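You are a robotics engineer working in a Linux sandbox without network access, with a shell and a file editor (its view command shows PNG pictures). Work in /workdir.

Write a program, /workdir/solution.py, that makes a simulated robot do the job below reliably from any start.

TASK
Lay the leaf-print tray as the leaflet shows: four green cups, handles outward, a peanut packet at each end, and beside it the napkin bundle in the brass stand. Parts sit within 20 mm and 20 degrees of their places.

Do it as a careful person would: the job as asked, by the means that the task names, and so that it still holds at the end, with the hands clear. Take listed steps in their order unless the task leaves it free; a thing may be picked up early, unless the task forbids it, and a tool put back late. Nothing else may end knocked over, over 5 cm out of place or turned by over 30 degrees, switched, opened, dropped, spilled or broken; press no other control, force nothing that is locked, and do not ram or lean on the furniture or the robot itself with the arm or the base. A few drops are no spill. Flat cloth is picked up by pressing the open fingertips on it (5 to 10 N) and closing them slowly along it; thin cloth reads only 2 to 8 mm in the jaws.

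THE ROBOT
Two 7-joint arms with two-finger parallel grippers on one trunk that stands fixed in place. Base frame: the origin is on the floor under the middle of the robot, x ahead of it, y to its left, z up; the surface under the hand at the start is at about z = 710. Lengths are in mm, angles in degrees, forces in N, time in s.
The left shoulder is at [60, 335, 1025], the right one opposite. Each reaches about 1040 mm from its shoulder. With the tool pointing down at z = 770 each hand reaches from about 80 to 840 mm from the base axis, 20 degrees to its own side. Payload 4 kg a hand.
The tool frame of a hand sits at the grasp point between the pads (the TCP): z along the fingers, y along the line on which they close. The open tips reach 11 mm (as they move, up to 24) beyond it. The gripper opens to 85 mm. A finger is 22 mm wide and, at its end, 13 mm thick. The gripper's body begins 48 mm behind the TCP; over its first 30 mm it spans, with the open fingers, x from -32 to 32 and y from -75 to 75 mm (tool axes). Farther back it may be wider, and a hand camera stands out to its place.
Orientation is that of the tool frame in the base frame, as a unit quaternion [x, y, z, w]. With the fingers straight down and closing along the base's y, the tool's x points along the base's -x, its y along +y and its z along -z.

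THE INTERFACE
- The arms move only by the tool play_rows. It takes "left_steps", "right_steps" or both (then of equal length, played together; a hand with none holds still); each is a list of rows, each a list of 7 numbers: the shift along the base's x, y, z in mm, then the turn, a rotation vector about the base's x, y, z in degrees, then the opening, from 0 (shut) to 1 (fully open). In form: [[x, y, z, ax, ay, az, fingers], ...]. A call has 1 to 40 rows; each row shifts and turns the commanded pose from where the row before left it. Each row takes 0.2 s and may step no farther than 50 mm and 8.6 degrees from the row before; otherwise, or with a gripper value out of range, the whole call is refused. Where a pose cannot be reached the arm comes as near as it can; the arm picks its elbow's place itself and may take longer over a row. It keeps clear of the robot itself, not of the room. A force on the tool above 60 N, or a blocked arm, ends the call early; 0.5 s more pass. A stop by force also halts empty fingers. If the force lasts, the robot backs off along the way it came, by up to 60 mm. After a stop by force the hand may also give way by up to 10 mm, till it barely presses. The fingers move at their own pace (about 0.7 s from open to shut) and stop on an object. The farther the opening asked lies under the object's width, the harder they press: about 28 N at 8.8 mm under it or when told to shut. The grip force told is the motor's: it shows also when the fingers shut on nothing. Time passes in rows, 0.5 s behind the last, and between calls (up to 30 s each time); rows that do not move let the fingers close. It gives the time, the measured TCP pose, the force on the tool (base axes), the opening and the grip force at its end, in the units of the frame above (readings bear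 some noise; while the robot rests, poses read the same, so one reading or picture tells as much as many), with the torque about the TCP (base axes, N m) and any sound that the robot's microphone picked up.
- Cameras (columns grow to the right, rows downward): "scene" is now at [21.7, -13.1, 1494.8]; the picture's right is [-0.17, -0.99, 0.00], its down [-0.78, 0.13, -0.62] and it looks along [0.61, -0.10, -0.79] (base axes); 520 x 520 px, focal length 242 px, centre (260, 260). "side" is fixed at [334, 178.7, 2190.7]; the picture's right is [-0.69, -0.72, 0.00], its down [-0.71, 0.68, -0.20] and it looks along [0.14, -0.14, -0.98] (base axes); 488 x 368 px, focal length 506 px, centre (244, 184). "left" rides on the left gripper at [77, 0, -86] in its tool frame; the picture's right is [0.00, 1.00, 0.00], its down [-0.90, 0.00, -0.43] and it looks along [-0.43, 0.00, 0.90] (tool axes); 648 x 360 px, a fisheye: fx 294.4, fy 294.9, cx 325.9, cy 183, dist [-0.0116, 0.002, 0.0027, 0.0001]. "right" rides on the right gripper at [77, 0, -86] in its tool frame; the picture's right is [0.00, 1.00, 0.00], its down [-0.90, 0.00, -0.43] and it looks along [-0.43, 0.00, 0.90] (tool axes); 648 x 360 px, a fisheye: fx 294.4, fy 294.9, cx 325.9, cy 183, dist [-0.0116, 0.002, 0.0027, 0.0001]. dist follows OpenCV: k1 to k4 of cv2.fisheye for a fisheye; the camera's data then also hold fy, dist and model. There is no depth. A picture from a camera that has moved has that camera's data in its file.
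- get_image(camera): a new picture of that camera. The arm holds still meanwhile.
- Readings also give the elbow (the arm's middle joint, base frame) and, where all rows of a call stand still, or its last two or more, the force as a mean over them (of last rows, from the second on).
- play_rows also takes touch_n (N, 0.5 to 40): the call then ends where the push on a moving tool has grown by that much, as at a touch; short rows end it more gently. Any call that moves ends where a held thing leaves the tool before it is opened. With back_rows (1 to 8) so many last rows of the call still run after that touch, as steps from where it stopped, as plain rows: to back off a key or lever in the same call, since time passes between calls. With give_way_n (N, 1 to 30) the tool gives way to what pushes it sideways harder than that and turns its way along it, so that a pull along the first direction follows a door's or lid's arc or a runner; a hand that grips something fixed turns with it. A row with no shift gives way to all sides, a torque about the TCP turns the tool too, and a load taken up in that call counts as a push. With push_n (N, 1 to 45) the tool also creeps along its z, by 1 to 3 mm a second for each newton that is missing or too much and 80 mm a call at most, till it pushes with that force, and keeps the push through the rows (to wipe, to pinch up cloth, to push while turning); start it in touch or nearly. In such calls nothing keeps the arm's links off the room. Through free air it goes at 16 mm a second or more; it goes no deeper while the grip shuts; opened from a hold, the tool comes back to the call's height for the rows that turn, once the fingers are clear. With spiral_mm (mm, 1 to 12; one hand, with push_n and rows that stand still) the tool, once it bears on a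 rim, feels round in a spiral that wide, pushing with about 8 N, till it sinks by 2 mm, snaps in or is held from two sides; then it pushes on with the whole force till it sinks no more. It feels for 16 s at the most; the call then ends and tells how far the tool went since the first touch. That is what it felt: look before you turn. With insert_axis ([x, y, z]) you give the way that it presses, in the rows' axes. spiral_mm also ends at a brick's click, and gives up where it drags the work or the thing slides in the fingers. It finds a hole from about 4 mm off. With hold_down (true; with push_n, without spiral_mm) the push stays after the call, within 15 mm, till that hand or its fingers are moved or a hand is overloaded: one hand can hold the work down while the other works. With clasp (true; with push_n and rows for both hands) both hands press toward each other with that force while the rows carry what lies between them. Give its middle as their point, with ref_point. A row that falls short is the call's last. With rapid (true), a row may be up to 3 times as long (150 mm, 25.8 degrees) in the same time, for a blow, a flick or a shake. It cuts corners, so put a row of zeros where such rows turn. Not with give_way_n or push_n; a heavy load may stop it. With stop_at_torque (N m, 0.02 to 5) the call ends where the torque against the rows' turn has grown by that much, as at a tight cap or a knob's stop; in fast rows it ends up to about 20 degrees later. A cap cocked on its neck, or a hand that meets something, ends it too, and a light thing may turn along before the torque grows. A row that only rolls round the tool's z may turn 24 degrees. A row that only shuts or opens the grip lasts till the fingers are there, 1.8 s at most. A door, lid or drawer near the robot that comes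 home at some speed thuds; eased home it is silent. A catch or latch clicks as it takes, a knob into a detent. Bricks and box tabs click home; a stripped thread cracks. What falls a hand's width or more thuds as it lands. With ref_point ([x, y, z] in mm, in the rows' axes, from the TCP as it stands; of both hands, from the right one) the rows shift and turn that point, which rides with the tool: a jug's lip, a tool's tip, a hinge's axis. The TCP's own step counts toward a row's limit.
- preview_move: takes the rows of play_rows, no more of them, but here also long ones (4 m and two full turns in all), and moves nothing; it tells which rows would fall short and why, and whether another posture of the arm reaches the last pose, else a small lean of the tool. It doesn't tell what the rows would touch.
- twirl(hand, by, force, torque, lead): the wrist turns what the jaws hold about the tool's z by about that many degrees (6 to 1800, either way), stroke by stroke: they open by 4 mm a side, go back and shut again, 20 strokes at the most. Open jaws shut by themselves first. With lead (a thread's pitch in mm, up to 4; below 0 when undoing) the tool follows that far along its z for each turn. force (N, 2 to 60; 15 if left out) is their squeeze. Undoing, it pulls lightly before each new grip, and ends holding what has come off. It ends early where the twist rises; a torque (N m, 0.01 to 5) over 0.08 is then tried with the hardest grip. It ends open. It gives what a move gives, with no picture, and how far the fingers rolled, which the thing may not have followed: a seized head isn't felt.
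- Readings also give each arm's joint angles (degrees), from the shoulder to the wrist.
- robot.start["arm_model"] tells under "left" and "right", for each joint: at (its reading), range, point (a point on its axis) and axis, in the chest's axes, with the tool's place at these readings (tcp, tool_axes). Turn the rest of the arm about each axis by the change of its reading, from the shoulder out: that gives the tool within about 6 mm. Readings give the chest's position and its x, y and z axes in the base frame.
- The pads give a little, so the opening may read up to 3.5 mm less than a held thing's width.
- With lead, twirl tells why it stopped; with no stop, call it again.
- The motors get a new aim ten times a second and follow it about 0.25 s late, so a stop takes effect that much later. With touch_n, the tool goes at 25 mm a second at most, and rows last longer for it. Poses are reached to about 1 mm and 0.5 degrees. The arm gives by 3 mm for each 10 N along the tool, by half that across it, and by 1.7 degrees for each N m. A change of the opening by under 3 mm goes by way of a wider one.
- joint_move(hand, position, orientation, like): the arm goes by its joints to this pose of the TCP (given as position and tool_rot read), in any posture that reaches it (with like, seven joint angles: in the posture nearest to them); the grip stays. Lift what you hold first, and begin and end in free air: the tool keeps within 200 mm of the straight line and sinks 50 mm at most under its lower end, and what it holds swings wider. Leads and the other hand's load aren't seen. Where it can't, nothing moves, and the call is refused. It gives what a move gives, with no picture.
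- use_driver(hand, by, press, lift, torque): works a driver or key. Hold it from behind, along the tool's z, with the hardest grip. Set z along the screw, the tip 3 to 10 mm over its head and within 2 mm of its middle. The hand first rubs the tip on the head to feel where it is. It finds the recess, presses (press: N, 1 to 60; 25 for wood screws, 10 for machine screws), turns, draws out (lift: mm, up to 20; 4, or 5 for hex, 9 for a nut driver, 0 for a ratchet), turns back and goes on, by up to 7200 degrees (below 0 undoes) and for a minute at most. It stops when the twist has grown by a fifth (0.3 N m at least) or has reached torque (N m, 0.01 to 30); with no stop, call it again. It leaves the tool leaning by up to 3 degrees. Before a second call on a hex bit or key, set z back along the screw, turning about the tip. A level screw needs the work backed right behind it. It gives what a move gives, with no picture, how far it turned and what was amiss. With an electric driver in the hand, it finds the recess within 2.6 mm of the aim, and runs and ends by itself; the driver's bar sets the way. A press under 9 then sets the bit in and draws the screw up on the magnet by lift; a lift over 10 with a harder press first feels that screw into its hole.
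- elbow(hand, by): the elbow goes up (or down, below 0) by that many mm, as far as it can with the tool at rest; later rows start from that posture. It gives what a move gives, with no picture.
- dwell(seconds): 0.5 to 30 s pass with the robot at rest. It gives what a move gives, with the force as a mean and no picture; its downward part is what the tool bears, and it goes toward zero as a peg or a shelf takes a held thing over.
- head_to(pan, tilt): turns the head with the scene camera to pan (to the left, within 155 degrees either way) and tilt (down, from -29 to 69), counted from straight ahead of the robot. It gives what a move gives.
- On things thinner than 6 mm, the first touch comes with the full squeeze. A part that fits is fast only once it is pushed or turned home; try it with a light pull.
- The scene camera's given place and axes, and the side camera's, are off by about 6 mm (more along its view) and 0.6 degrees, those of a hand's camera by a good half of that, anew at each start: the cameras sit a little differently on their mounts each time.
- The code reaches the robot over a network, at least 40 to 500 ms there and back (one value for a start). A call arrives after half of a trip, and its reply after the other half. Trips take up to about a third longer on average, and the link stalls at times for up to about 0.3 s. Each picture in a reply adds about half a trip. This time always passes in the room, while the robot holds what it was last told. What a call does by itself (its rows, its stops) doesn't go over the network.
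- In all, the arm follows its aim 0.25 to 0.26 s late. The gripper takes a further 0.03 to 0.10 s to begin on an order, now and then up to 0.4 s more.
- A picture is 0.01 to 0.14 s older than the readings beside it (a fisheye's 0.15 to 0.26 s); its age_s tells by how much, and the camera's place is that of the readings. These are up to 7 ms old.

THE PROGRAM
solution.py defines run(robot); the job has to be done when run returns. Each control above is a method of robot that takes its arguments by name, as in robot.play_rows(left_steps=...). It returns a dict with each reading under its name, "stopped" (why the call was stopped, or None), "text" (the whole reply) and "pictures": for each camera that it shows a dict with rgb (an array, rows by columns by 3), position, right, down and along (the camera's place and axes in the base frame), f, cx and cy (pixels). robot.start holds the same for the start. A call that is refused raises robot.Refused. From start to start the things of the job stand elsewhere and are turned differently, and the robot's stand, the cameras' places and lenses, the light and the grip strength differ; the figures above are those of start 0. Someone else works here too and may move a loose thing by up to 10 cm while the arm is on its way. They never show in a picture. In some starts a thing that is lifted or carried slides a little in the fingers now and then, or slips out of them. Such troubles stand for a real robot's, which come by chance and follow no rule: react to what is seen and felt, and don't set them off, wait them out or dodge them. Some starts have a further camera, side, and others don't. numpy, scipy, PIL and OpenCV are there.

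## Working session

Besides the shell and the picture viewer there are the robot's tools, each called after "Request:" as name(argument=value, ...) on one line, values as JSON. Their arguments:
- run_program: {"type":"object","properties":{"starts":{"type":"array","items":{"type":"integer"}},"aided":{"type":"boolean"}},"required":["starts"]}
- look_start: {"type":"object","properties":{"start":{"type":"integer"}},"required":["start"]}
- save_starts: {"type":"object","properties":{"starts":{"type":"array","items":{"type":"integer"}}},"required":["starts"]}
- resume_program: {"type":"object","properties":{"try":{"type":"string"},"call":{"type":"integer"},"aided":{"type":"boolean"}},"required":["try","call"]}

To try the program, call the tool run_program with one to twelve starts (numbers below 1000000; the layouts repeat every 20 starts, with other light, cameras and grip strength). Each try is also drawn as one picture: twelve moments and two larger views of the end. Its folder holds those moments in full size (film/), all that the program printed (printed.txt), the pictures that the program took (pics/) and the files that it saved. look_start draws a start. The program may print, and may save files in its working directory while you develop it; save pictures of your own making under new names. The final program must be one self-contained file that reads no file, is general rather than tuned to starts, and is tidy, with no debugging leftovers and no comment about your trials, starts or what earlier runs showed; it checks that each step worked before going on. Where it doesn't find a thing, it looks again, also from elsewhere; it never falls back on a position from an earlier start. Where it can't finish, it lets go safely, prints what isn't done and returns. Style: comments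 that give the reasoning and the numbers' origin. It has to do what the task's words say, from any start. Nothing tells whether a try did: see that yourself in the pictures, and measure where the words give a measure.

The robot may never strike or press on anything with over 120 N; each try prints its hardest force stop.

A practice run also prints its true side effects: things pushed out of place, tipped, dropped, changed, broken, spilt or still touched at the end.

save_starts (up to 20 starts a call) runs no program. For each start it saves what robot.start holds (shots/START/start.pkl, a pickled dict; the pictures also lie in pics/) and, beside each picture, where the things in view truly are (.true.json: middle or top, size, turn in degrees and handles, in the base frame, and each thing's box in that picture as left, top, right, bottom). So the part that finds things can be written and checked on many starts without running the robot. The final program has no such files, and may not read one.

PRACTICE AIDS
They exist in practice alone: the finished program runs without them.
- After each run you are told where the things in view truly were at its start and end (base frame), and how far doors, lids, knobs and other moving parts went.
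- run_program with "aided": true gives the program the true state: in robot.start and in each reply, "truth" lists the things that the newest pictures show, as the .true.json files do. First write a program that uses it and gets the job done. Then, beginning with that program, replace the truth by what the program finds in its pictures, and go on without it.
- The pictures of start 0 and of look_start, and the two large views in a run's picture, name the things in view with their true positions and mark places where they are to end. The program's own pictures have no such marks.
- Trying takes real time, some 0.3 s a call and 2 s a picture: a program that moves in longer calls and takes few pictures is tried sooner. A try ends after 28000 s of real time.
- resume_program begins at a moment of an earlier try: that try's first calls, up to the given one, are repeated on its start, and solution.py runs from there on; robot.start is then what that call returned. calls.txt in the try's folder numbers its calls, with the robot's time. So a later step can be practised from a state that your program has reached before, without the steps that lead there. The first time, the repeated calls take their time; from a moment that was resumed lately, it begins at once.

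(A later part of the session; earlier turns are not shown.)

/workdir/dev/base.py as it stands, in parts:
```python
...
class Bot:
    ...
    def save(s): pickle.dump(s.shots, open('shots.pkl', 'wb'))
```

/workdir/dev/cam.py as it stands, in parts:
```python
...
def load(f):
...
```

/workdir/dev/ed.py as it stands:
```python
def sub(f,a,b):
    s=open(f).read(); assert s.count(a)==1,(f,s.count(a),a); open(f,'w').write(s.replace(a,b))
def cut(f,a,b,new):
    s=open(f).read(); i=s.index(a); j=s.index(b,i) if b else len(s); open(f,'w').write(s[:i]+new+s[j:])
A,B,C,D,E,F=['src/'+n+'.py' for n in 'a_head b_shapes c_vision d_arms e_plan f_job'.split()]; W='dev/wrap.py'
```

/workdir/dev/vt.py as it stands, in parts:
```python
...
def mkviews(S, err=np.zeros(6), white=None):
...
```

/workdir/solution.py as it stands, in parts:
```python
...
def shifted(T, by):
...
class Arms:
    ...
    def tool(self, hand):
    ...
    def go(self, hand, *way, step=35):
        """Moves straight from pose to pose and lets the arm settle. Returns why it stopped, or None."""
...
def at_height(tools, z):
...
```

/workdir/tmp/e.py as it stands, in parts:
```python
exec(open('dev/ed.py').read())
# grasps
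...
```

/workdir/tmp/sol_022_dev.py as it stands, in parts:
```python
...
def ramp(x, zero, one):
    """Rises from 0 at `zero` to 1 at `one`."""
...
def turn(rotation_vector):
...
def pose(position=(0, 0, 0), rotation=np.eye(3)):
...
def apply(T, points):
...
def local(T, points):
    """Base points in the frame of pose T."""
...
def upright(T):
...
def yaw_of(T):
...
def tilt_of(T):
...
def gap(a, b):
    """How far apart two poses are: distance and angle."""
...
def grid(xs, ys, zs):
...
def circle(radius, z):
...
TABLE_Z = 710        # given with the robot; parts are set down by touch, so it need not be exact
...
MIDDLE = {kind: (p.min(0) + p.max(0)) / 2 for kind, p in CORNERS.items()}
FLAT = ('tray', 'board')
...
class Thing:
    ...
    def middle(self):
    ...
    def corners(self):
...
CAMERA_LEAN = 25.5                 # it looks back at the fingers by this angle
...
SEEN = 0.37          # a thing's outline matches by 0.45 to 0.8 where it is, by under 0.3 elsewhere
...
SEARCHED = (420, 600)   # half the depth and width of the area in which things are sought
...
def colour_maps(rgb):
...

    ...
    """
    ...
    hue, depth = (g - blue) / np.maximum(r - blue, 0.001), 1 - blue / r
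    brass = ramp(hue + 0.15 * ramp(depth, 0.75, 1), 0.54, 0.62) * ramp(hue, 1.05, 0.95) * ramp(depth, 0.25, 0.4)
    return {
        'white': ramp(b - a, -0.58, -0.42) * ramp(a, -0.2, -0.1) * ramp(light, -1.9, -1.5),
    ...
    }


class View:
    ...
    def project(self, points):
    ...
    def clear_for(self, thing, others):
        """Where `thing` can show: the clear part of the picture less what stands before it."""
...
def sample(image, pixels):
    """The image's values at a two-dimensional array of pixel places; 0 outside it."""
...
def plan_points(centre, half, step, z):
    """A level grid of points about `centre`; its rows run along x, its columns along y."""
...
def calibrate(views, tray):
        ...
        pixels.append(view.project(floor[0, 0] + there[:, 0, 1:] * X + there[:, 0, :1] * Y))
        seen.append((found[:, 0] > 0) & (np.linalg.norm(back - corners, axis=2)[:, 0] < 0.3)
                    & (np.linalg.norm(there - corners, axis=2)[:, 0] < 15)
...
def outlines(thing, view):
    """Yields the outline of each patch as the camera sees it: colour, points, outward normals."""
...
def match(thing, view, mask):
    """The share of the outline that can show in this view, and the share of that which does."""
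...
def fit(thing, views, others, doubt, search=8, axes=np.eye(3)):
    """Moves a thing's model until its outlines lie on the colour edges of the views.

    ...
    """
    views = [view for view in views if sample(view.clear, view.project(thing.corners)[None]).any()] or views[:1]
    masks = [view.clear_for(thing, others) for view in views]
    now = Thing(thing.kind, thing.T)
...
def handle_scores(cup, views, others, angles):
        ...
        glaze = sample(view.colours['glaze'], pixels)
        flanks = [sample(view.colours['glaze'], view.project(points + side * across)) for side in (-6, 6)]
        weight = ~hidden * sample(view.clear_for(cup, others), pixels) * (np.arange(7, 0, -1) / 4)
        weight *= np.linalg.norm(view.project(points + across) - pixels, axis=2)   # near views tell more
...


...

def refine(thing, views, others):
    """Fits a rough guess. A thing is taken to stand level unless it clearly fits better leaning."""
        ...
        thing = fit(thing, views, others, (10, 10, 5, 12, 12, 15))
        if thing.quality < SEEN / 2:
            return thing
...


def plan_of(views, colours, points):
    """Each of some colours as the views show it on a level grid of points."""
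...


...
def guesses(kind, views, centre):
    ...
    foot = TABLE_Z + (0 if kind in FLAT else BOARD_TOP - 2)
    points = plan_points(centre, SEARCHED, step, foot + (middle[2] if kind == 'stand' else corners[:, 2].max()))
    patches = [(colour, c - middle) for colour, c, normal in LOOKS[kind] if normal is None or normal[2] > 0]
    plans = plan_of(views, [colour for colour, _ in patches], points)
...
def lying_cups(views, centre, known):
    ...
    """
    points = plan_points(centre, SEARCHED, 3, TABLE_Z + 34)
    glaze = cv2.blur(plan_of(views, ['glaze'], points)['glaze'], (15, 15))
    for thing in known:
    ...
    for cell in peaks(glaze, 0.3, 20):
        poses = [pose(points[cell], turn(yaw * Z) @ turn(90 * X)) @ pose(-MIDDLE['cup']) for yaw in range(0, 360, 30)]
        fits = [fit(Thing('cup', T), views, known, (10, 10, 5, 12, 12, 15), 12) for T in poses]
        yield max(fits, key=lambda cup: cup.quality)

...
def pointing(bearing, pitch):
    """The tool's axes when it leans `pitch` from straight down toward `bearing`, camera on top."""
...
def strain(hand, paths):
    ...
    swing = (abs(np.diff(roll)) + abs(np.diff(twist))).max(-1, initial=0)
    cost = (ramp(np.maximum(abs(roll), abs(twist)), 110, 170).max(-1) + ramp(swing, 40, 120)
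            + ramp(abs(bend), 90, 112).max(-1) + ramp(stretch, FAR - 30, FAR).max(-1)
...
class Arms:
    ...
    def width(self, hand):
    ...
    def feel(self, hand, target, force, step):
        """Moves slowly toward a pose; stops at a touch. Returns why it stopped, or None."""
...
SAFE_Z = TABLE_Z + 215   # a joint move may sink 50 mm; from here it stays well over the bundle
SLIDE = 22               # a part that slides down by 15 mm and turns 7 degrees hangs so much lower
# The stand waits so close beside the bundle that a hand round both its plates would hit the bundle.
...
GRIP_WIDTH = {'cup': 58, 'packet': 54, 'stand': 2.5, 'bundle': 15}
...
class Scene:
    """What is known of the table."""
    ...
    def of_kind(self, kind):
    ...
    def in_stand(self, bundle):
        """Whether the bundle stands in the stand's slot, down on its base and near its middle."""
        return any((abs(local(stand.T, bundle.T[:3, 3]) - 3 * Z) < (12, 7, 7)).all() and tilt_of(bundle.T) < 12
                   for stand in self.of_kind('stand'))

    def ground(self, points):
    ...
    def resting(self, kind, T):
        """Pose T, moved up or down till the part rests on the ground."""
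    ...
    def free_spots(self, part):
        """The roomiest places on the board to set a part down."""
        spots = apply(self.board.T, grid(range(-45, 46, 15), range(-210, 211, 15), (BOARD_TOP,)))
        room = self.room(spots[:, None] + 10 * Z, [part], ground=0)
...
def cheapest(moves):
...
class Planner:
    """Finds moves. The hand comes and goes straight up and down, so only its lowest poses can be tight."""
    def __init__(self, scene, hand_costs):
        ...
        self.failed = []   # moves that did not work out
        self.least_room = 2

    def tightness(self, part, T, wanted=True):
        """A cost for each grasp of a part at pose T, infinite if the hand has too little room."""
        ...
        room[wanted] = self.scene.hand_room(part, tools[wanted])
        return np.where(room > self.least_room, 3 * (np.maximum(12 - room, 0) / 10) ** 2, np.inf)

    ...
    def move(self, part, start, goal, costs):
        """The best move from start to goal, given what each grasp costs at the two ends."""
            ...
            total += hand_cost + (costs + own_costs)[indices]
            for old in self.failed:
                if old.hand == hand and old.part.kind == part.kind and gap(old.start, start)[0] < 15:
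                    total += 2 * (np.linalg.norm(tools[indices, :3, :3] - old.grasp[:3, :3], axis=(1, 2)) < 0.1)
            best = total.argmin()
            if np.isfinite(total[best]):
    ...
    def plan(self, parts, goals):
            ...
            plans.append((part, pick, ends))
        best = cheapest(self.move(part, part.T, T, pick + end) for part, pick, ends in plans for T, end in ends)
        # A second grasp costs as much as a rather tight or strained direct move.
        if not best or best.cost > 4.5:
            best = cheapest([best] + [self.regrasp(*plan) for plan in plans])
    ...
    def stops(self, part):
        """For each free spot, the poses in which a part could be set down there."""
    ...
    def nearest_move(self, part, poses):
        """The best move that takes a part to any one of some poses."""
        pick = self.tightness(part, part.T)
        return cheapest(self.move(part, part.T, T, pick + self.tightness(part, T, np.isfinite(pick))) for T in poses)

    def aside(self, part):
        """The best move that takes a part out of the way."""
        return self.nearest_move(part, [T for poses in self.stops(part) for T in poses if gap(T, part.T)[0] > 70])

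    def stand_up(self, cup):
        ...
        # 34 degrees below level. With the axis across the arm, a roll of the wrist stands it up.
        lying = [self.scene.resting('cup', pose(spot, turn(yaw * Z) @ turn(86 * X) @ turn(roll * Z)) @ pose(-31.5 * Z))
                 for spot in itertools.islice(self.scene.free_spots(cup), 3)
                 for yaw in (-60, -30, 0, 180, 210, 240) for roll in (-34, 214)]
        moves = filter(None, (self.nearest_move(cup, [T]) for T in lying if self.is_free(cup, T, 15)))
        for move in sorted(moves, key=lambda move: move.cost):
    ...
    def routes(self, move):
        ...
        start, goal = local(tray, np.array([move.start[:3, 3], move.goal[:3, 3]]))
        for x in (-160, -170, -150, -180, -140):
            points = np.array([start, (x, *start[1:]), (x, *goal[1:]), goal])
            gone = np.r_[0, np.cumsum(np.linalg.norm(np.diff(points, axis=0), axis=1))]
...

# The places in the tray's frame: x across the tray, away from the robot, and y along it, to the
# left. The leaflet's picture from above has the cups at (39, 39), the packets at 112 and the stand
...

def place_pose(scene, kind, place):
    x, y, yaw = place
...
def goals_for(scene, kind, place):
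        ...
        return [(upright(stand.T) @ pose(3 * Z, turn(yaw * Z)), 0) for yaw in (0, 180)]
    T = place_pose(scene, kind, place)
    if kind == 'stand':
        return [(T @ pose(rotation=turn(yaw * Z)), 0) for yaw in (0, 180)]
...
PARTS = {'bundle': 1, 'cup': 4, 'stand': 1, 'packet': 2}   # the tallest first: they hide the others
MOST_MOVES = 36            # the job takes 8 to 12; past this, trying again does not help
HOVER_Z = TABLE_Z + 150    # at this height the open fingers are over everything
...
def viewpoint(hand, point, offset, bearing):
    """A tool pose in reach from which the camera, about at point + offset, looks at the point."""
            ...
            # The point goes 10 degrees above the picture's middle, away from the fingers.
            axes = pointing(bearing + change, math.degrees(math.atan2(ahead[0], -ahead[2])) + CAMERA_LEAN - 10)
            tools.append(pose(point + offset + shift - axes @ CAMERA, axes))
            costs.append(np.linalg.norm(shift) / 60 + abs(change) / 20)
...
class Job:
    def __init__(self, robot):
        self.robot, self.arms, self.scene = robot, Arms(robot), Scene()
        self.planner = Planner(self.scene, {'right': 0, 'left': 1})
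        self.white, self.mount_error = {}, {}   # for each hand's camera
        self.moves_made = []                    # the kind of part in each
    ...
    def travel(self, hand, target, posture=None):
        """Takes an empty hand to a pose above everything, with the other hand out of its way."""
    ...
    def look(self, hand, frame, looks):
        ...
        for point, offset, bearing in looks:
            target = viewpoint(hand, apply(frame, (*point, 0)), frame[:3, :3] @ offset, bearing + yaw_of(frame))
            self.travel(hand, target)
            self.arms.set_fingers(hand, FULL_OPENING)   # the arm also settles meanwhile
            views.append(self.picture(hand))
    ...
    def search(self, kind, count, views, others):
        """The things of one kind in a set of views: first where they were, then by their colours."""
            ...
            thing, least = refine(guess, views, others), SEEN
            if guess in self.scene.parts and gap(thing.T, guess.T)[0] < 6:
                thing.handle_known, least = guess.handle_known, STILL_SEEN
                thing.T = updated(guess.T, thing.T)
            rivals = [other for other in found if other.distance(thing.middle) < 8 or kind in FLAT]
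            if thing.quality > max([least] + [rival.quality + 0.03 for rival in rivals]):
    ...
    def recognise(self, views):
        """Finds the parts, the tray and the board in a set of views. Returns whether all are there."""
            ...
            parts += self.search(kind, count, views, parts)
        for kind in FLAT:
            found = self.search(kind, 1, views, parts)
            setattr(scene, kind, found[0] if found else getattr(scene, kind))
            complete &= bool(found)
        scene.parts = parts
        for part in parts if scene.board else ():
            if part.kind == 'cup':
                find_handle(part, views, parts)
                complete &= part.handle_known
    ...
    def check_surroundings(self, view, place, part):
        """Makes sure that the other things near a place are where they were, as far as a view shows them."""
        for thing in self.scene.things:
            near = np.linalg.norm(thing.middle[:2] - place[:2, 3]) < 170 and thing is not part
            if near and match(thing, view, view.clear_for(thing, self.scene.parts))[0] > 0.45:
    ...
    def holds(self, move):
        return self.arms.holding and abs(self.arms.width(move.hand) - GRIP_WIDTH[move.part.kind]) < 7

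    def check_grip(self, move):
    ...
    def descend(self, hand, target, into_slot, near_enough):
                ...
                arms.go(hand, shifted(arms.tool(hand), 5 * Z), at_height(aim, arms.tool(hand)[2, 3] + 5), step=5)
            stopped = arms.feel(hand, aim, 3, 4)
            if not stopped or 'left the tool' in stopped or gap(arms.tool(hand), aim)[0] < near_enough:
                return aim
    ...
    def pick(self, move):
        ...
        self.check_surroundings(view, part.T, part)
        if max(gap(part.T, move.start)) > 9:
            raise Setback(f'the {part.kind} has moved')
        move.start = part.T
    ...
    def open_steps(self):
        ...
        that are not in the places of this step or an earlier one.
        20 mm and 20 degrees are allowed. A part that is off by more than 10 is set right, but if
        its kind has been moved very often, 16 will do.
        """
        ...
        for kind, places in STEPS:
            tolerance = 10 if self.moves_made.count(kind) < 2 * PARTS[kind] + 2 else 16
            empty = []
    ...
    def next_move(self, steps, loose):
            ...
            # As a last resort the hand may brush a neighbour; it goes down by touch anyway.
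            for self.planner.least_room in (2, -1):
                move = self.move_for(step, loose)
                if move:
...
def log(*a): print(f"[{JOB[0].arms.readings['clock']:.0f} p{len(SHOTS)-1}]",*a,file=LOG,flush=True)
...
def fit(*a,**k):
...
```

```bash
cd /workdir && cat dev/t10.py; cat > dev/t12.py <<'EOF'
exec(open('dev/vt.py').read())
R=pickle.load(open(sys.argv[1]+'/rec.pkl','rb')); a,b=int(sys.argv[2]),int(sys.argv[3])
S=R['shots'][a:b+1]; V=mkviews(S,R['mount']['right'],R['white']['right'])
things=[Thing(k,T) for k,T in S[0]['things']]
for t in things:
    if t.kind in FLAT: continue
    for oth in ([x for x in things if x.kind=='bundle' and x is not t],[x for x in things if x.kind not in FLAT and x is not t]):
        r=refine(t,V,oth)
        print(t,'->',r,f'q{r.quality:.2f}', [tuple(np.round(match(t,v,v.clear_for(t,oth)),2).tolist()) for v in V][:3])
ims=[]
for v in V[:2]:
    im=np.clip(v.rgb*220,0,255).astype(np.uint8).copy(); im=cv2.resize(im,None,fx=2,fy=2,interpolation=cv2.INTER_CUBIC)
    for t in things:
        for c,p,n in outlines(t,v):
            for q in v.project(p): cv2.circle(im,tuple((q*2+.5).astype(int).tolist()),1,(255,0,255),-1)
    ims.append(im[:520,250:1050])
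Image.fromarray(np.concatenate(ims,0)).save('tmp/t12.png')
EOF
python3 dev/t12.py runs/022_start206 20 24
```

```text
exec(open('dev/vt.py').read())
def offline(run,a,b,known=True):
    R,S,V=loadrec(run); J=Job.__new__(Job); J.scene=Scene(); J.planner=Planner(J.scene,{'right':0,'left':1}); J.moves_made=[]
    th=[Thing(k,T) for k,T in S[a]['things']]
    J.scene.tray=[t for t in th if t.kind=='tray'][0]
    if known:
        J.scene.board=([t for t in th if t.kind=='board']+[None])[0]; J.scene.parts=[t for t in th if t.kind not in FLAT]
    t0=time.time(); ok=J.recognise(V[a:b]); return J,ok,time.time()-t0,truths(S[a:b])
if __name__=='__main__':
    J,ok,dt,TT=offline(sys.argv[1],int(sys.argv[2]),int(sys.argv[3])); print(ok,round(dt))
    for t in J.scene.parts: print(show(t,TT),t.handle_known,t.T[:3,2]*10)
    if len(sys.argv)>4:
        for p in J.scene.parts:
            if tilt_of(p.T)>45:
                t0=time.time(); m=J.planner.plan([p],[g for pl in STEPS[0][1]+STEPS[1][1] for g in goals_for(J.scene,'cup',pl)])
                if not m: print('no move'); continue
                tool=m.start@m.grasp
                print(m.hand,m.goal[:3,3],'pitch',180-tilt_of(tool),180-tilt_of(m.goal@m.grasp),'roll',tool[2,1],'cost',m.cost,J.scene.hand_room(p,np.array([tool,m.goal@m.grasp])),time.time()-t0)
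bundle at (611, -61, 718), turned -3, leaning 0 -> bundle at (611, -61, 718), turned -3, leaning 0 q0.70 [(0.31, 0.82), (0.59, 0.78), (1.0, 0.49)]
bundle at (611, -61, 718), turned -3, leaning 0 -> bundle at (611, -61, 718), turned -3, leaning 0 q0.70 [(0.31, 0.82), (0.59, 0.78), (1.0, 0.49)]
cup at (871, -161, 714), turned -179, leaning 0 -> cup at (872, -161, 713), turned 177, leaning 0 q0.50 [(1.0, 0.47), (1.0, 0.52), (1.0, 0.46)]
cup at (871, -161, 714), turned -179, leaning 0 -> cup at (872, -161, 713), turned 176, leaning 0 q0.50 [(1.0, 0.47), (1.0, 0.52), (1.0, 0.46)]
cup at (870, -83, 714), turned -176, leaning 0 -> cup at (855, -78, 712), turned -177, leaning 13 q0.32 [(1.0, 0.55), (1.0, 0.23), (0.79, 0.37)]
cup at (870, -83, 714), turned -176, leaning 0 -> cup at (869, -84, 713), turned 179, leaning 0 q0.45 [(1.0, 0.55), (0.82, 0.28), (0.79, 0.37)]
cup at (963, -80, 714), turned 4, leaning 0 -> cup at (966, -81, 713), turned 5, leaning 0 q0.41 [(1.0, 0.37), (1.0, 0.3), (0.0, 0.0)]
cup at (963, -80, 714), turned 4, leaning 0 -> cup at (966, -81, 713), turned 4, leaning 0 q0.45 [(1.0, 0.37), (0.83, 0.34), (0.0, 0.0)]
cup at (955, -159, 714), turned 1, leaning 0 -> cup at (958, -159, 713), turned -3, leaning 0 q0.37 [(1.0, 0.3), (1.0, 0.41), (0.42, 0.28)]
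cup at (955, -159, 714), turned 1, leaning 0 -> cup at (958, -159, 713), turned 0, leaning 0 q0.40 [(1.0, 0.3), (1.0, 0.41), (0.18, 0.35)]
stand at (613, -4, 718), turned -2, leaning 0 -> stand at (614, -4, 717), turned -3, leaning 0 q0.51 [(0.31, 0.33), (0.51, 0.66), (1.0, 0.41)]
stand at (613, -4, 718), turned -2, leaning 0 -> stand at (614, -4, 717), turned -3, leaning 0 q0.51 [(0.31, 0.33), (0.51, 0.66), (1.0, 0.41)]
packet at (608, 177, 718), turned 121, leaning 0 -> packet at (608, 177, 718), turned 121, leaning 0 q0.59 [(0.55, 0.63), (0.58, 0.46), (1.0, 0.67)]
packet at (608, 177, 718), turned 121, leaning 0 -> packet at (608, 177, 718), turned 121, leaning 0 q0.59 [(0.55, 0.63), (0.58, 0.46), (1.0, 0.67)]
packet at (615, 66, 718), turned -4, leaning 0 -> packet at (615, 66, 718), turned -4, leaning 0 q0.47 [(0.0, 0.0), (0.7, 0.38), (1.0, 0.55)]
packet at (615, 66, 718), turned -4, leaning 0 -> packet at (615, 66, 718), turned -4, leaning 0 q0.53 [(0.0, 0.0), (0.53, 0.42), (1.0, 0.55)]
```

View /workdir/tmp/t12.png

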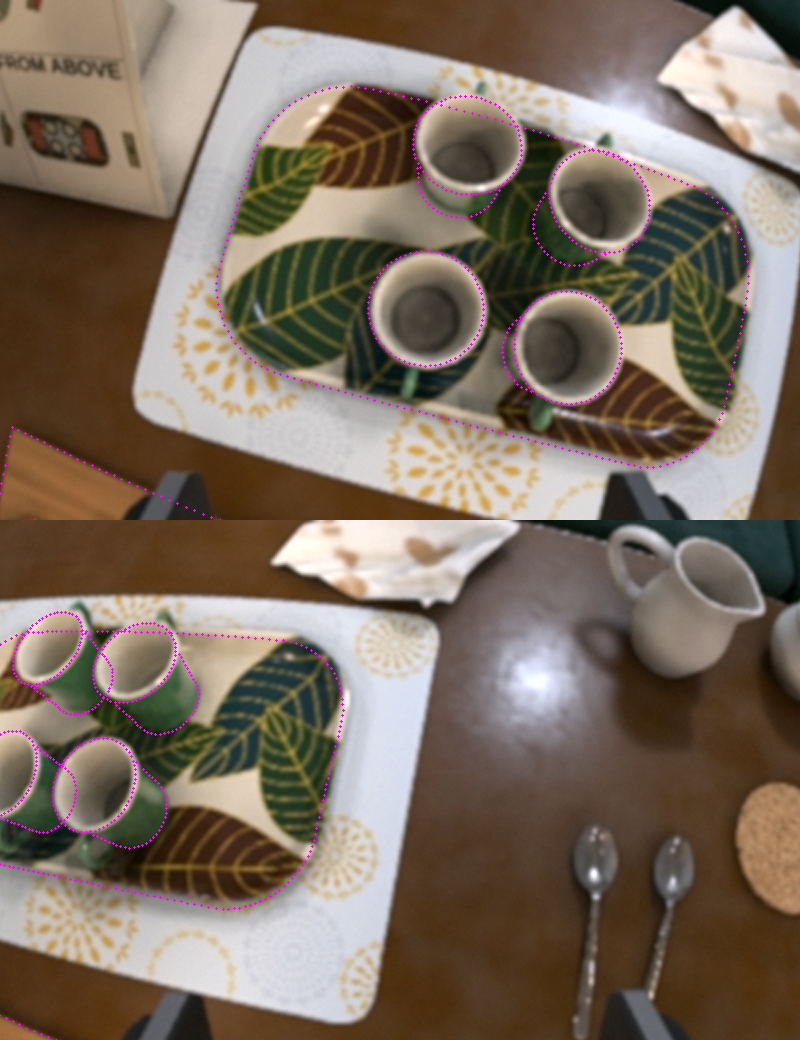

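```bash
cd /workdir && cat > dev/t13.py <<'EOF'
# offline regression of the first recognise of each survey
exec(open('dev/vt.py').read())
import re
for run in sys.argv[1:]:
    R=pickle.load(open(run+'/rec.pkl','rb')); S=R['shots']
    ends=[(int(m.group(1)),m.group(2)) for m in re.finditer(r'p(\d+)\] recognise (\w+)',open(run+'/log.txt').read())]
    out=[]; prev=None
    for n,(e,res) in enumerate(ends):
        skip=prev and prev[1]=='False' and e-prev[0]==5 and not prev[2]; prev=(e,res,skip)
        if skip: continue
        a=e-6 if n==0 else e-4
        V=mkviews(S[a:e+1],R['mount']['right'],R['white']['right'])
        J=Job.__new__(Job); J.scene=Scene(); J.moves_made=['x']*n
        th=[Thing(k,T) for k,T in S[a]['things']]
        for t in th:
            t.handle_known=True
            if t.kind in FLAT: setattr(J.scene,t.kind,t)
            else: J.scene.parts.append(t)
        ok=J.recognise(V)
        sh=max([0]+[min(gap(p.T,t.T)[0] for t in th if t.kind==p.kind) for p in J.scene.parts]) if n else 0
        out.append(f"{res[0]}>{str(ok)[0]}{len(J.scene.parts)}/d{sh:.0f}/q{min(p.quality for p in J.scene.parts):.2f}/l{sum(tilt_of(p.T)>4 for p in J.scene.parts)}")
    print(run[-8:],' '.join(out),flush=True)
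EOF
export OMP_NUM_THREADS=1
(timeout 570 python3 dev/t13.py runs/022_start20[0-4] > /tmp/r1a.txt 2>&1 &); timeout 570 python3 dev/t13.py runs/022_start20[5-9] > /tmp/r1b.txt 2>&1; sleep 5; cat /tmp/r1a.txt /tmp/r1b.txt
```

```text
start200 T>T8/d0/q0.50/l2 T>T8/d3/q0.44/l0 T>T8/d3/q0.45/l0 T>T8/d0/q0.39/l0 T>T8/d3/q0.39/l0
start201 T>T8/d0/q0.57/l1 T>T8/d3/q0.49/l0 T>T8/d2/q0.50/l0 T>T8/d0/q0.43/l0 T>T8/d4/q0.42/l0
start202 T>T8/d0/q0.51/l2 T>T8/d5/q0.45/l1 T>T8/d0/q0.45/l1 T>T8/d0/q0.42/l1 T>T8/d0/q0.42/l0
start203 T>T8/d0/q0.58/l1 T>T8/d4/q0.55/l0 T>T8/d0/q0.56/l0 T>T8/d3/q0.46/l0 T>T8/d0/q0.45/l0
start204 T>T8/d0/q0.52/l3 T>T8/d2/q0.44/l1 T>T8/d3/q0.43/l1 T>T8/d0/q0.41/l1 T>T8/d0/q0.42/l0
start205 T>T8/d0/q0.57/l2 F>F8/d22/q0.39/l1 F>F8/d22/q0.39/l1 F>F8/d26/q0.39/l1 F>F8/d17/q0.38/l1
start206 T>T8/d0/q0.49/l1 F>F7/d4/q0.37/l0 T>T8/d0/q0.41/l0 F>F7/d0/q0.39/l0 T>T8/d0/q0.38/l0
start207 T>T8/d0/q0.51/l2 T>T8/d4/q0.50/l1 T>T8/d3/q0.51/l1 T>T8/d0/q0.45/l1 T>T8/d0/q0.45/l0
start208 T>T8/d0/q0.50/l3 T>T8/d3/q0.46/l0 T>T8/d0/q0.47/l0 T>T8/d0/q0.41/l0 T>T8/d47/q0.42/l0 T>T8/d0/q0.40/l0
start209 T>T8/d0/q0.60/l1 T>T8/d3/q0.52/l0 T>T8/d0/q0.54/l0 T>T8/d0/q0.46/l0 T>T8/d0/q0.47/l0
```

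```bash
cd /workdir && cat > /tmp/e3.py <<'EOF'
exec(open('dev/ed.py').read())
cut(C,"def refine(thing, views, others):","def plan_of(",'''def refine(guess, views, others):
    """Fits a rough guess. A thing is taken to stand level unless it clearly fits better leaning."""
    level = (10, 10, 3, 0.01, 0.01, 10)
    if guess.kind in FLAT:
        return fit(fit(guess, views, others, (30, 30, 1, 0.01, 0.01, 8), 20), views, others, level)
    thing = guess
    for _ in range(2):
        thing = fit(thing, views, others, (10, 10, 5, 12, 12, 15))
        if thing.quality < SEEN / 2 and not guess.quality:
            return thing
    # A free fit may stray onto the edges of the tray's print, so the guess has a second chance.
    standing = max((fit(Thing(guess.kind, upright(start.T)), views, others, level, 5) for start in (thing, guess)),
                   key=lambda fitted: fitted.quality)
    return standing if tilt_of(thing.T) < 5 or standing.quality > 0.85 * thing.quality else thing


''')
sub(C,"        if thing.quality < SEEN / 2 and not guess.quality:","        if thing.quality < SEEN / 2:")
cut(F,"        for kind in FLAT:\n            found","        scene.parts = parts",'''        for kind in FLAT:
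            known, found = getattr(scene, kind), self.search(kind, 1, views, parts)
            # Once parts hide the tray's far rim its outline errs by up to 8 mm, so the pose that it
            # had while empty is kept unless it has clearly been moved.
            if found and not (self.moves_made and gap(known.T, found[0].T)[0] < 12 and gap(known.T, found[0].T)[1] < 3):
                setattr(scene, kind, found[0])
            complete &= bool(found)
''')
sub(F,"            if found and not (self.moves_made and gap(known.T, found[0].T)[0] < 12 and gap(known.T, found[0].T)[1] < 3):","            if found and not (self.moves_made and np.less(gap(known.T, found[0].T), (12, 3)).all()):")
EOF
python3 /tmp/e3.py; export OMP_NUM_THREADS=1
(timeout 570 python3 dev/t13.py runs/022_start20[0-4] > /tmp/r1a.txt 2>&1 &); timeout 570 python3 dev/t13.py runs/022_start20[5-9] > /tmp/r1b.txt 2>&1; sleep 5; cat /tmp/r1a.txt /tmp/r1b.txt
```

```text
start200 T>T8/d0/q0.50/l2 T>T8/d3/q0.44/l0 T>T8/d3/q0.45/l0 T>T8/d0/q0.39/l0 T>T8/d0/q0.39/l0
start201 T>T8/d0/q0.57/l1 T>T8/d3/q0.49/l0 T>T8/d2/q0.50/l0 T>T8/d0/q0.43/l0 T>T8/d4/q0.42/l0
start202 T>T8/d0/q0.52/l2 T>T8/d5/q0.45/l1 T>T8/d0/q0.45/l1 T>T8/d0/q0.42/l1 T>T8/d0/q0.42/l0
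start203 T>T8/d0/q0.58/l1 T>T8/d4/q0.55/l0 T>T8/d0/q0.56/l0 T>T8/d3/q0.46/l0 T>T8/d0/q0.46/l0
start204 T>T8/d0/q0.52/l3 T>T8/d0/q0.44/l1 T>T8/d3/q0.44/l1 T>T8/d0/q0.41/l1 T>T8/d0/q0.42/l0
start205 T>T8/d0/q0.57/l2 F>T8/d4/q0.43/l0 F>T8/d0/q0.45/l0 F>T8/d0/q0.41/l0 F>T8/d0/q0.42/l0
start206 T>T8/d0/q0.49/l1 F>T8/d3/q0.38/l0 T>T8/d0/q0.41/l0 F>T8/d0/q0.39/l0 T>T8/d0/q0.39/l0
start207 T>T8/d0/q0.51/l2 T>T8/d4/q0.50/l1 T>T8/d3/q0.51/l1 T>T8/d0/q0.45/l1 T>T8/d0/q0.45/l0
start208 T>T8/d0/q0.50/l3 T>T8/d0/q0.46/l0 T>T8/d0/q0.47/l0 T>T8/d0/q0.41/l0 T>T8/d47/q0.42/l0 T>T8/d0/q0.40/l0
start209 T>T8/d0/q0.60/l1 T>T8/d3/q0.52/l0 T>T8/d0/q0.54/l0 T>T8/d0/q0.47/l0 T>T8/d0/q0.47/l0
```

```bash
cd /workdir && cat > /tmp/e4.py <<'EOF'
exec(open('dev/ed.py').read())
cut(E,"# The places in the tray's frame:","def place_pose(",'''# The places (x, y, turn), measured on the leaflet's picture from above, in the tray's frame: x across
# the tray, away from the robot, and y along it, to the left. The steps come in the leaflet's order,
# the far cups first so that the hand need not reach over the near ones.
STEPS = [('cup', [(39, 39, 0), (39, -39, 0)]),
         ('cup', [(-39, 39, 180), (-39, -39, 180)]),
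         ('stand', [(0, -264, 0)]),
         ('bundle', [(0, -264, 0)]),
         ('packet', [(0, 112, 0), (0, -112, 0)])]


''')
sub(E,"""    T = place_pose(scene, kind, place)
    if kind == 'stand':""","""    # Cups and packets go 3 and 2 mm farther out than drawn, which leaves the fingers room between them.
    spread = {'cup': (3, 0, 0), 'packet': (0, 2, 0), 'stand': (0, 0, 0)}[kind]
    T = place_pose(scene, kind, place + np.sign(place) * spread)
    if kind == 'stand':""")
sub(F,"""        20 mm and 20 degrees are allowed. A part that is off by more than 10 is set right, but if
        its kind has been moved very often, 16 will do.""","""        20 mm and 20 degrees are allowed, and the looks at part and tray together err by up to 5. A
        part that is off by more than 12 is set right; if its kind has been moved very often, 15 will do.""")
sub(F,"tolerance = 10 if self.moves_made.count(kind) < 2 * PARTS[kind] + 2 else 16","tolerance = 12 if self.moves_made.count(kind) < 2 * PARTS[kind] + 2 else 15")
sub(F,"MOST_MOVES = 36            # the job takes 8 to 12; past this, trying again does not help","MOST_MOVES = 36            # eight parts, a second grasp for every other one, and all that three times")
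sub(F,"""            for self.planner.least_room in (2, -1):
                move""","""            for least_room in (LEAST_ROOM, -1):
                self.planner.least_room = least_room
                move""")
sub(E,"        self.least_room = 2\n","        self.least_room = LEAST_ROOM\n")
sub(E,"SLIDE = 22 ","LEAST_ROOM = 2           # round the hand; a close look places a part about this well\nSLIDE = 22 ")
EOF
python3 /tmp/e4.py; cat src/*.py > /tmp/final.py; awk 'length>110{print FILENAME":"FNR": "length}' src/*.py; python3 -m pyflakes /tmp/final.py 2>&1 | head; wc /tmp/final.py
```

```text
src/c_vision.py:32: 112
src/c_vision.py:239: 112
src/c_vision.py:313: 115
src/c_vision.py:343: 112
src/c_vision.py:379: 118
src/e_plan.py:93: 111
src/e_plan.py:195: 112
src/e_plan.py:208: 112
src/e_plan.py:243: 117
src/e_plan.py:247: 114
src/e_plan.py:257: 119
src/f_job.py:34: 111
src/f_job.py:103: 112
src/f_job.py:232: 113
python3.13: No module named pyflakes
 1578 10099 78251 /tmp/final.py
```

```bash
cd /workdir && cat > /tmp/e5.py <<'EOF'
exec(open('dev/ed.py').read())
sub(C,"""    brass = ramp(hue + 0.15 * ramp(depth, 0.75, 1), 0.54, 0.62) * ramp(hue, 1.05, 0.95) * ramp(depth, 0.25, 0.4)
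""","""    brass = (ramp(hue + 0.15 * ramp(depth, 0.75, 1), 0.54, 0.62) * ramp(hue, 1.05, 0.95)
             * ramp(depth, 0.25, 0.4))
""")
sub(C,"""    views = [view for view in views if sample(view.clear, view.project(thing.corners)[None]).any()] or views[:1]
""","""    in_sight = [view for view in views if sample(view.clear, view.project(thing.corners)[None]).any()]
    views = in_sight or views[:1]
""")
sub(C,"""    standing = max((fit(Thing(guess.kind, upright(start.T)), views, others, level, 5) for start in (thing, guess)),
                   key=lambda fitted: fitted.quality)
""","""    standing = max((fit(Thing(guess.kind, upright(T)), views, others, level, 5) for T in (thing.T, guess.T)),
                   key=lambda fitted: fitted.quality)
""")
sub(C,"""    points = plan_points(centre, SEARCHED, step, foot + (middle[2] if kind == 'stand' else corners[:, 2].max()))
""","""    height = middle[2] if kind == 'stand' else corners[:, 2].max()   # the stand has no top to speak of
    points = plan_points(centre, SEARCHED, step, foot + height)
""")
sub(C,"""        poses = [pose(points[cell], turn(yaw * Z) @ turn(90 * X)) @ pose(-MIDDLE['cup']) for yaw in range(0, 360, 30)]
""","""        poses = [pose(points[cell], turn(yaw * Z) @ turn(90 * X)) @ pose(-MIDDLE['cup'])
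                 for yaw in range(0, 360, 30)]
""")
sub(C,"""    points = plan_points(centre, SEARCHED, 3, TABLE_Z + 34)
""","""    points = plan_points(centre, SEARCHED, 3, TABLE_Z + 34)   # the height of a lying cup's axis
""")
sub(C,"""        seen.append((found[:, 0] > 0)""","""        # A corner counts if following it back leads home, if it has moved no farther than the
        # mount's error can explain (15 mm), and if it is clear of the fingers.
        seen.append((found[:, 0] > 0)""")
sub(C,"""    level = (10, 10, 3, 0.01, 0.01, 10)
""","""    level = (10, 10, 3, 0.01, 0.01, 10)   # the doubt of a guess: a few stencil cells, and no lean
""")
sub(C,"""        flanks = [sample(view.colours['glaze'], view.project(points + side * across)) for side in (-6, 6)]
""","""        # A tube's width to either side there should be no glaze. The handle's top tells most; its
        # foot is in the cup's shadow.
        flanks = [sample(view.colours['glaze'], view.project(points + side * across)) for side in (-6, 6)]
""")
sub(D,"""    cost = (ramp(np.maximum(abs(roll)""","""    # Each ramp rises to 1 as a joint, or the arm's stretch, nears its end.
    cost = (ramp(np.maximum(abs(roll)""")
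sub(E,"""        return any((abs(local(stand.T, bundle.T[:3, 3]) - 3 * Z) < (12, 7, 7)).all() and tilt_of(bundle.T) < 12
                   for stand in self.of_kind('stand'))
""","""        offsets = [local(stand.T, bundle.T[:3, 3]) - 3 * Z for stand in self.of_kind('stand')]
        return tilt_of(bundle.T) < 12 and any((abs(offset) < (12, 7, 7)).all() for offset in offsets)
""")
sub(E,"""            for old in self.failed:
                if old.hand == hand and old.part.kind == part.kind and gap(old.start, start)[0] < 15:
                    total += 2 * (np.linalg.norm(tools[indices, :3, :3] - old.grasp[:3, :3], axis=(1, 2)) < 0.1)
""","""            for old in self.failed:   # a grasp that has failed here gives way to any decent other one
                if old.hand == hand and old.part.kind == part.kind and gap(old.start, start)[0] < 15:
                    unlike = np.linalg.norm(tools[indices, :3, :3] - old.grasp[:3, :3], axis=(1, 2))
                    total += 2 * (unlike < 0.1)
""")
sub(E,"""        best = cheapest(self.move(part, part.T, T, pick + end) for part, pick, ends in plans for T, end in ends)
""","""        best = cheapest(self.move(part, part.T, T, pick + end)
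                        for part, pick, ends in plans for T, end in ends)
""")
sub(E,"""        return cheapest(self.move(part, part.T, T, pick + self.tightness(part, T, np.isfinite(pick))) for T in poses)
""","""        return cheapest(self.move(part, part.T, T, pick + self.tightness(part, T, np.isfinite(pick)))
                        for T in poses)
""")
sub(E,"""        return self.nearest_move(part, [T for poses in self.stops(part) for T in poses if gap(T, part.T)[0] > 70])
""","""        stops = itertools.chain(*self.stops(part))
        return self.nearest_move(part, [T for T in stops if gap(T, part.T)[0] > 70])   # a cup's width away
""")
sub(E,"""        lying = [self.scene.resting('cup', pose(spot, turn(yaw * Z) @ turn(86 * X) @ turn(roll * Z)) @ pose(-31.5 * Z))
                 for spot in itertools.islice(self.scene.free_spots(cup), 3)
                 for yaw in (-60, -30, 0, 180, 210, 240) for roll in (-34, 214)]
""","""        turns = [turn(yaw * Z) @ turn(86 * X) @ turn(roll * Z)
                 for yaw in (-60, -30, 0, 180, 210, 240) for roll in (-34, 214)]
        lying = [self.scene.resting('cup', pose(spot, rotation) @ pose(-MIDDLE['cup']))
                 for spot in itertools.islice(self.scene.free_spots(cup), 3) for rotation in turns]
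""")
sub(E,"""        return np.where(room > self.least_room, 3 *""","""        # Room over 12 mm costs nothing; the least allowed costs as much as a strained arm.
        return np.where(room > self.least_room, 3 *""")
sub(E,"""        for x in (-160, -170, -150, -180, -140):
""","""        for x in (-160, -170, -150, -180, -140):   # the tray ends at -98, the parts begin near -220
""")
sub(E,"""        spots = apply(self.board.T, grid(range(-45, 46, 15)""","""        # They keep 50 mm from the board's edge and 70 mm from each other.
        spots = apply(self.board.T, grid(range(-45, 46, 15)""")
sub(F,"""            axes = pointing(bearing + change, math.degrees(math.atan2(ahead[0], -ahead[2])) + CAMERA_LEAN - 10)
""","""            pitch = math.degrees(math.atan2(ahead[0], -ahead[2])) + CAMERA_LEAN - 10
            axes = pointing(bearing + change, pitch)
""")
sub(F,"""            target = viewpoint(hand, apply(frame, (*point, 0)), frame[:3, :3] @ offset, bearing + yaw_of(frame))
            self.travel(hand, target)
""","""            point, offset = apply(frame, (*point, 0)), frame[:3, :3] @ offset
            self.travel(hand, viewpoint(hand, point, offset, bearing + yaw_of(frame)))
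""")
sub(F,"""        return self.arms.holding and abs(self.arms.width(move.hand) - GRIP_WIDTH[move.part.kind]) < 7
""","""        # The pads give by up to 3.5 mm, and a cup's or packet's width varies as much along it.
        return self.arms.holding and abs(self.arms.width(move.hand) - GRIP_WIDTH[move.part.kind]) < 7
""")
sub(F,"""            stopped = arms.feel(hand, aim, 3, 4)
""","""            stopped = arms.feel(hand, aim, 3, 4)   # 3 N is just over the force reading's noise
""")
sub(F,"""        if max(gap(part.T, move.start)) > 9:
""","""        if max(gap(part.T, move.start)) > 9:   # the plan may not hold for more than that
""")
sub(F,"""        \"\"\"Makes sure that the other things near a place are where they were, as far as a view shows them.\"\"\"
        for thing in self.scene.things:
""","""        \"\"\"Makes sure that the things within the hand's sweep round a place are where they were.

        One is judged only if about half of its outline can show in the view.
        \"\"\"
        for thing in self.scene.things:
""")
sub(F,"""            if guess in self.scene.parts and gap(thing.T, guess.T)[0] < 6:
""","""            if guess in self.scene.parts and gap(thing.T, guess.T)[0] < 6:   # within two looks' errors
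""")
sub(F,"""            rivals = [other""","""            # Two things cannot be in the same place; the better match stays.
            rivals = [other""")
sub(F,"""        self.planner = Planner(self.scene, {'right': 0, 'left': 1})
""","""        # The left hand costs extra, as its camera must first be calibrated and the right one parked.
        self.planner = Planner(self.scene, {'right': 0, 'left': 1})
""")
EOF
python3 /tmp/e5.py; cat src/*.py > /tmp/final.py; awk 'length>110{print FILENAME":"FNR": "$0}' src/*.py
python3 - <<'EOF'
import ast,re
s=open('/tmp/final.py').read(); t=ast.parse(s)
names=set()
for n in ast.walk(t):
    if isinstance(n,(ast.FunctionDef,ast.ClassDef)): names.add(n.name)
    if isinstance(n,ast.Name) and isinstance(n.ctx,ast.Store): names.add(n.id)
    if isinstance(n,ast.Attribute) and isinstance(n.ctx,ast.Store): names.add(n.attr)
    if isinstance(n,ast.arg): names.add(n.arg)
print([n for n in names if len(re.findall(r'\b'+n+r'\b',s))<2])
for f in ast.walk(t):
    if isinstance(f,ast.FunctionDef):
        st={n.id for n in ast.walk(f) if isinstance(n,ast.Name) and isinstance(n.ctx,ast.Store)}|{a.arg for a in f.args.args}
        ld={n.id for n in ast.walk(f) if isinstance(n,ast.Name) and isinstance(n.ctx,ast.Load)}
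        if st-ld-{'_','self'}: print(f.name,st-ld)
EOF
```

```text
src/f_job.py:239:                 arms.go(hand, shifted(arms.tool(hand), 5 * Z), at_height(aim, arms.tool(hand)[2, 3] + 5), step=5)
['__repr__']
```

```bash
cd /workdir && cat > /tmp/e6.py <<'EOF'
exec(open('dev/ed.py').read())
sub(F,"# 3 N is just over the force reading's noise","# 3 N is light, yet clear of the force reading's noise")
sub(E,"the parts begin near -220","the board begins near -190")
sub(F,"""                arms.go(hand, shifted(arms.tool(hand), 5 * Z), at_height(aim, arms.tool(hand)[2, 3] + 5), step=5)
""","""                lifted = shifted(arms.tool(hand), 5 * Z)
                arms.go(hand, lifted, at_height(aim, lifted[2, 3]), step=5)
""")
EOF
python3 /tmp/e6.py; cat src/*.py dev/wrap.py > solution.py; cp solution.py tmp/sol_023_dev.py; OMP_NUM_THREADS=1 timeout 300 python3 dev/t3.py 0 9
```

```text
0 [ 762. -172.] 8 22s c55 c45 c45 c45 s95L(4s) b105(2s) p65L p55
9 [712. -72.] 8 21s c45 c45L c45 c45 s95L(4s) b105(2s) p65L p55
```

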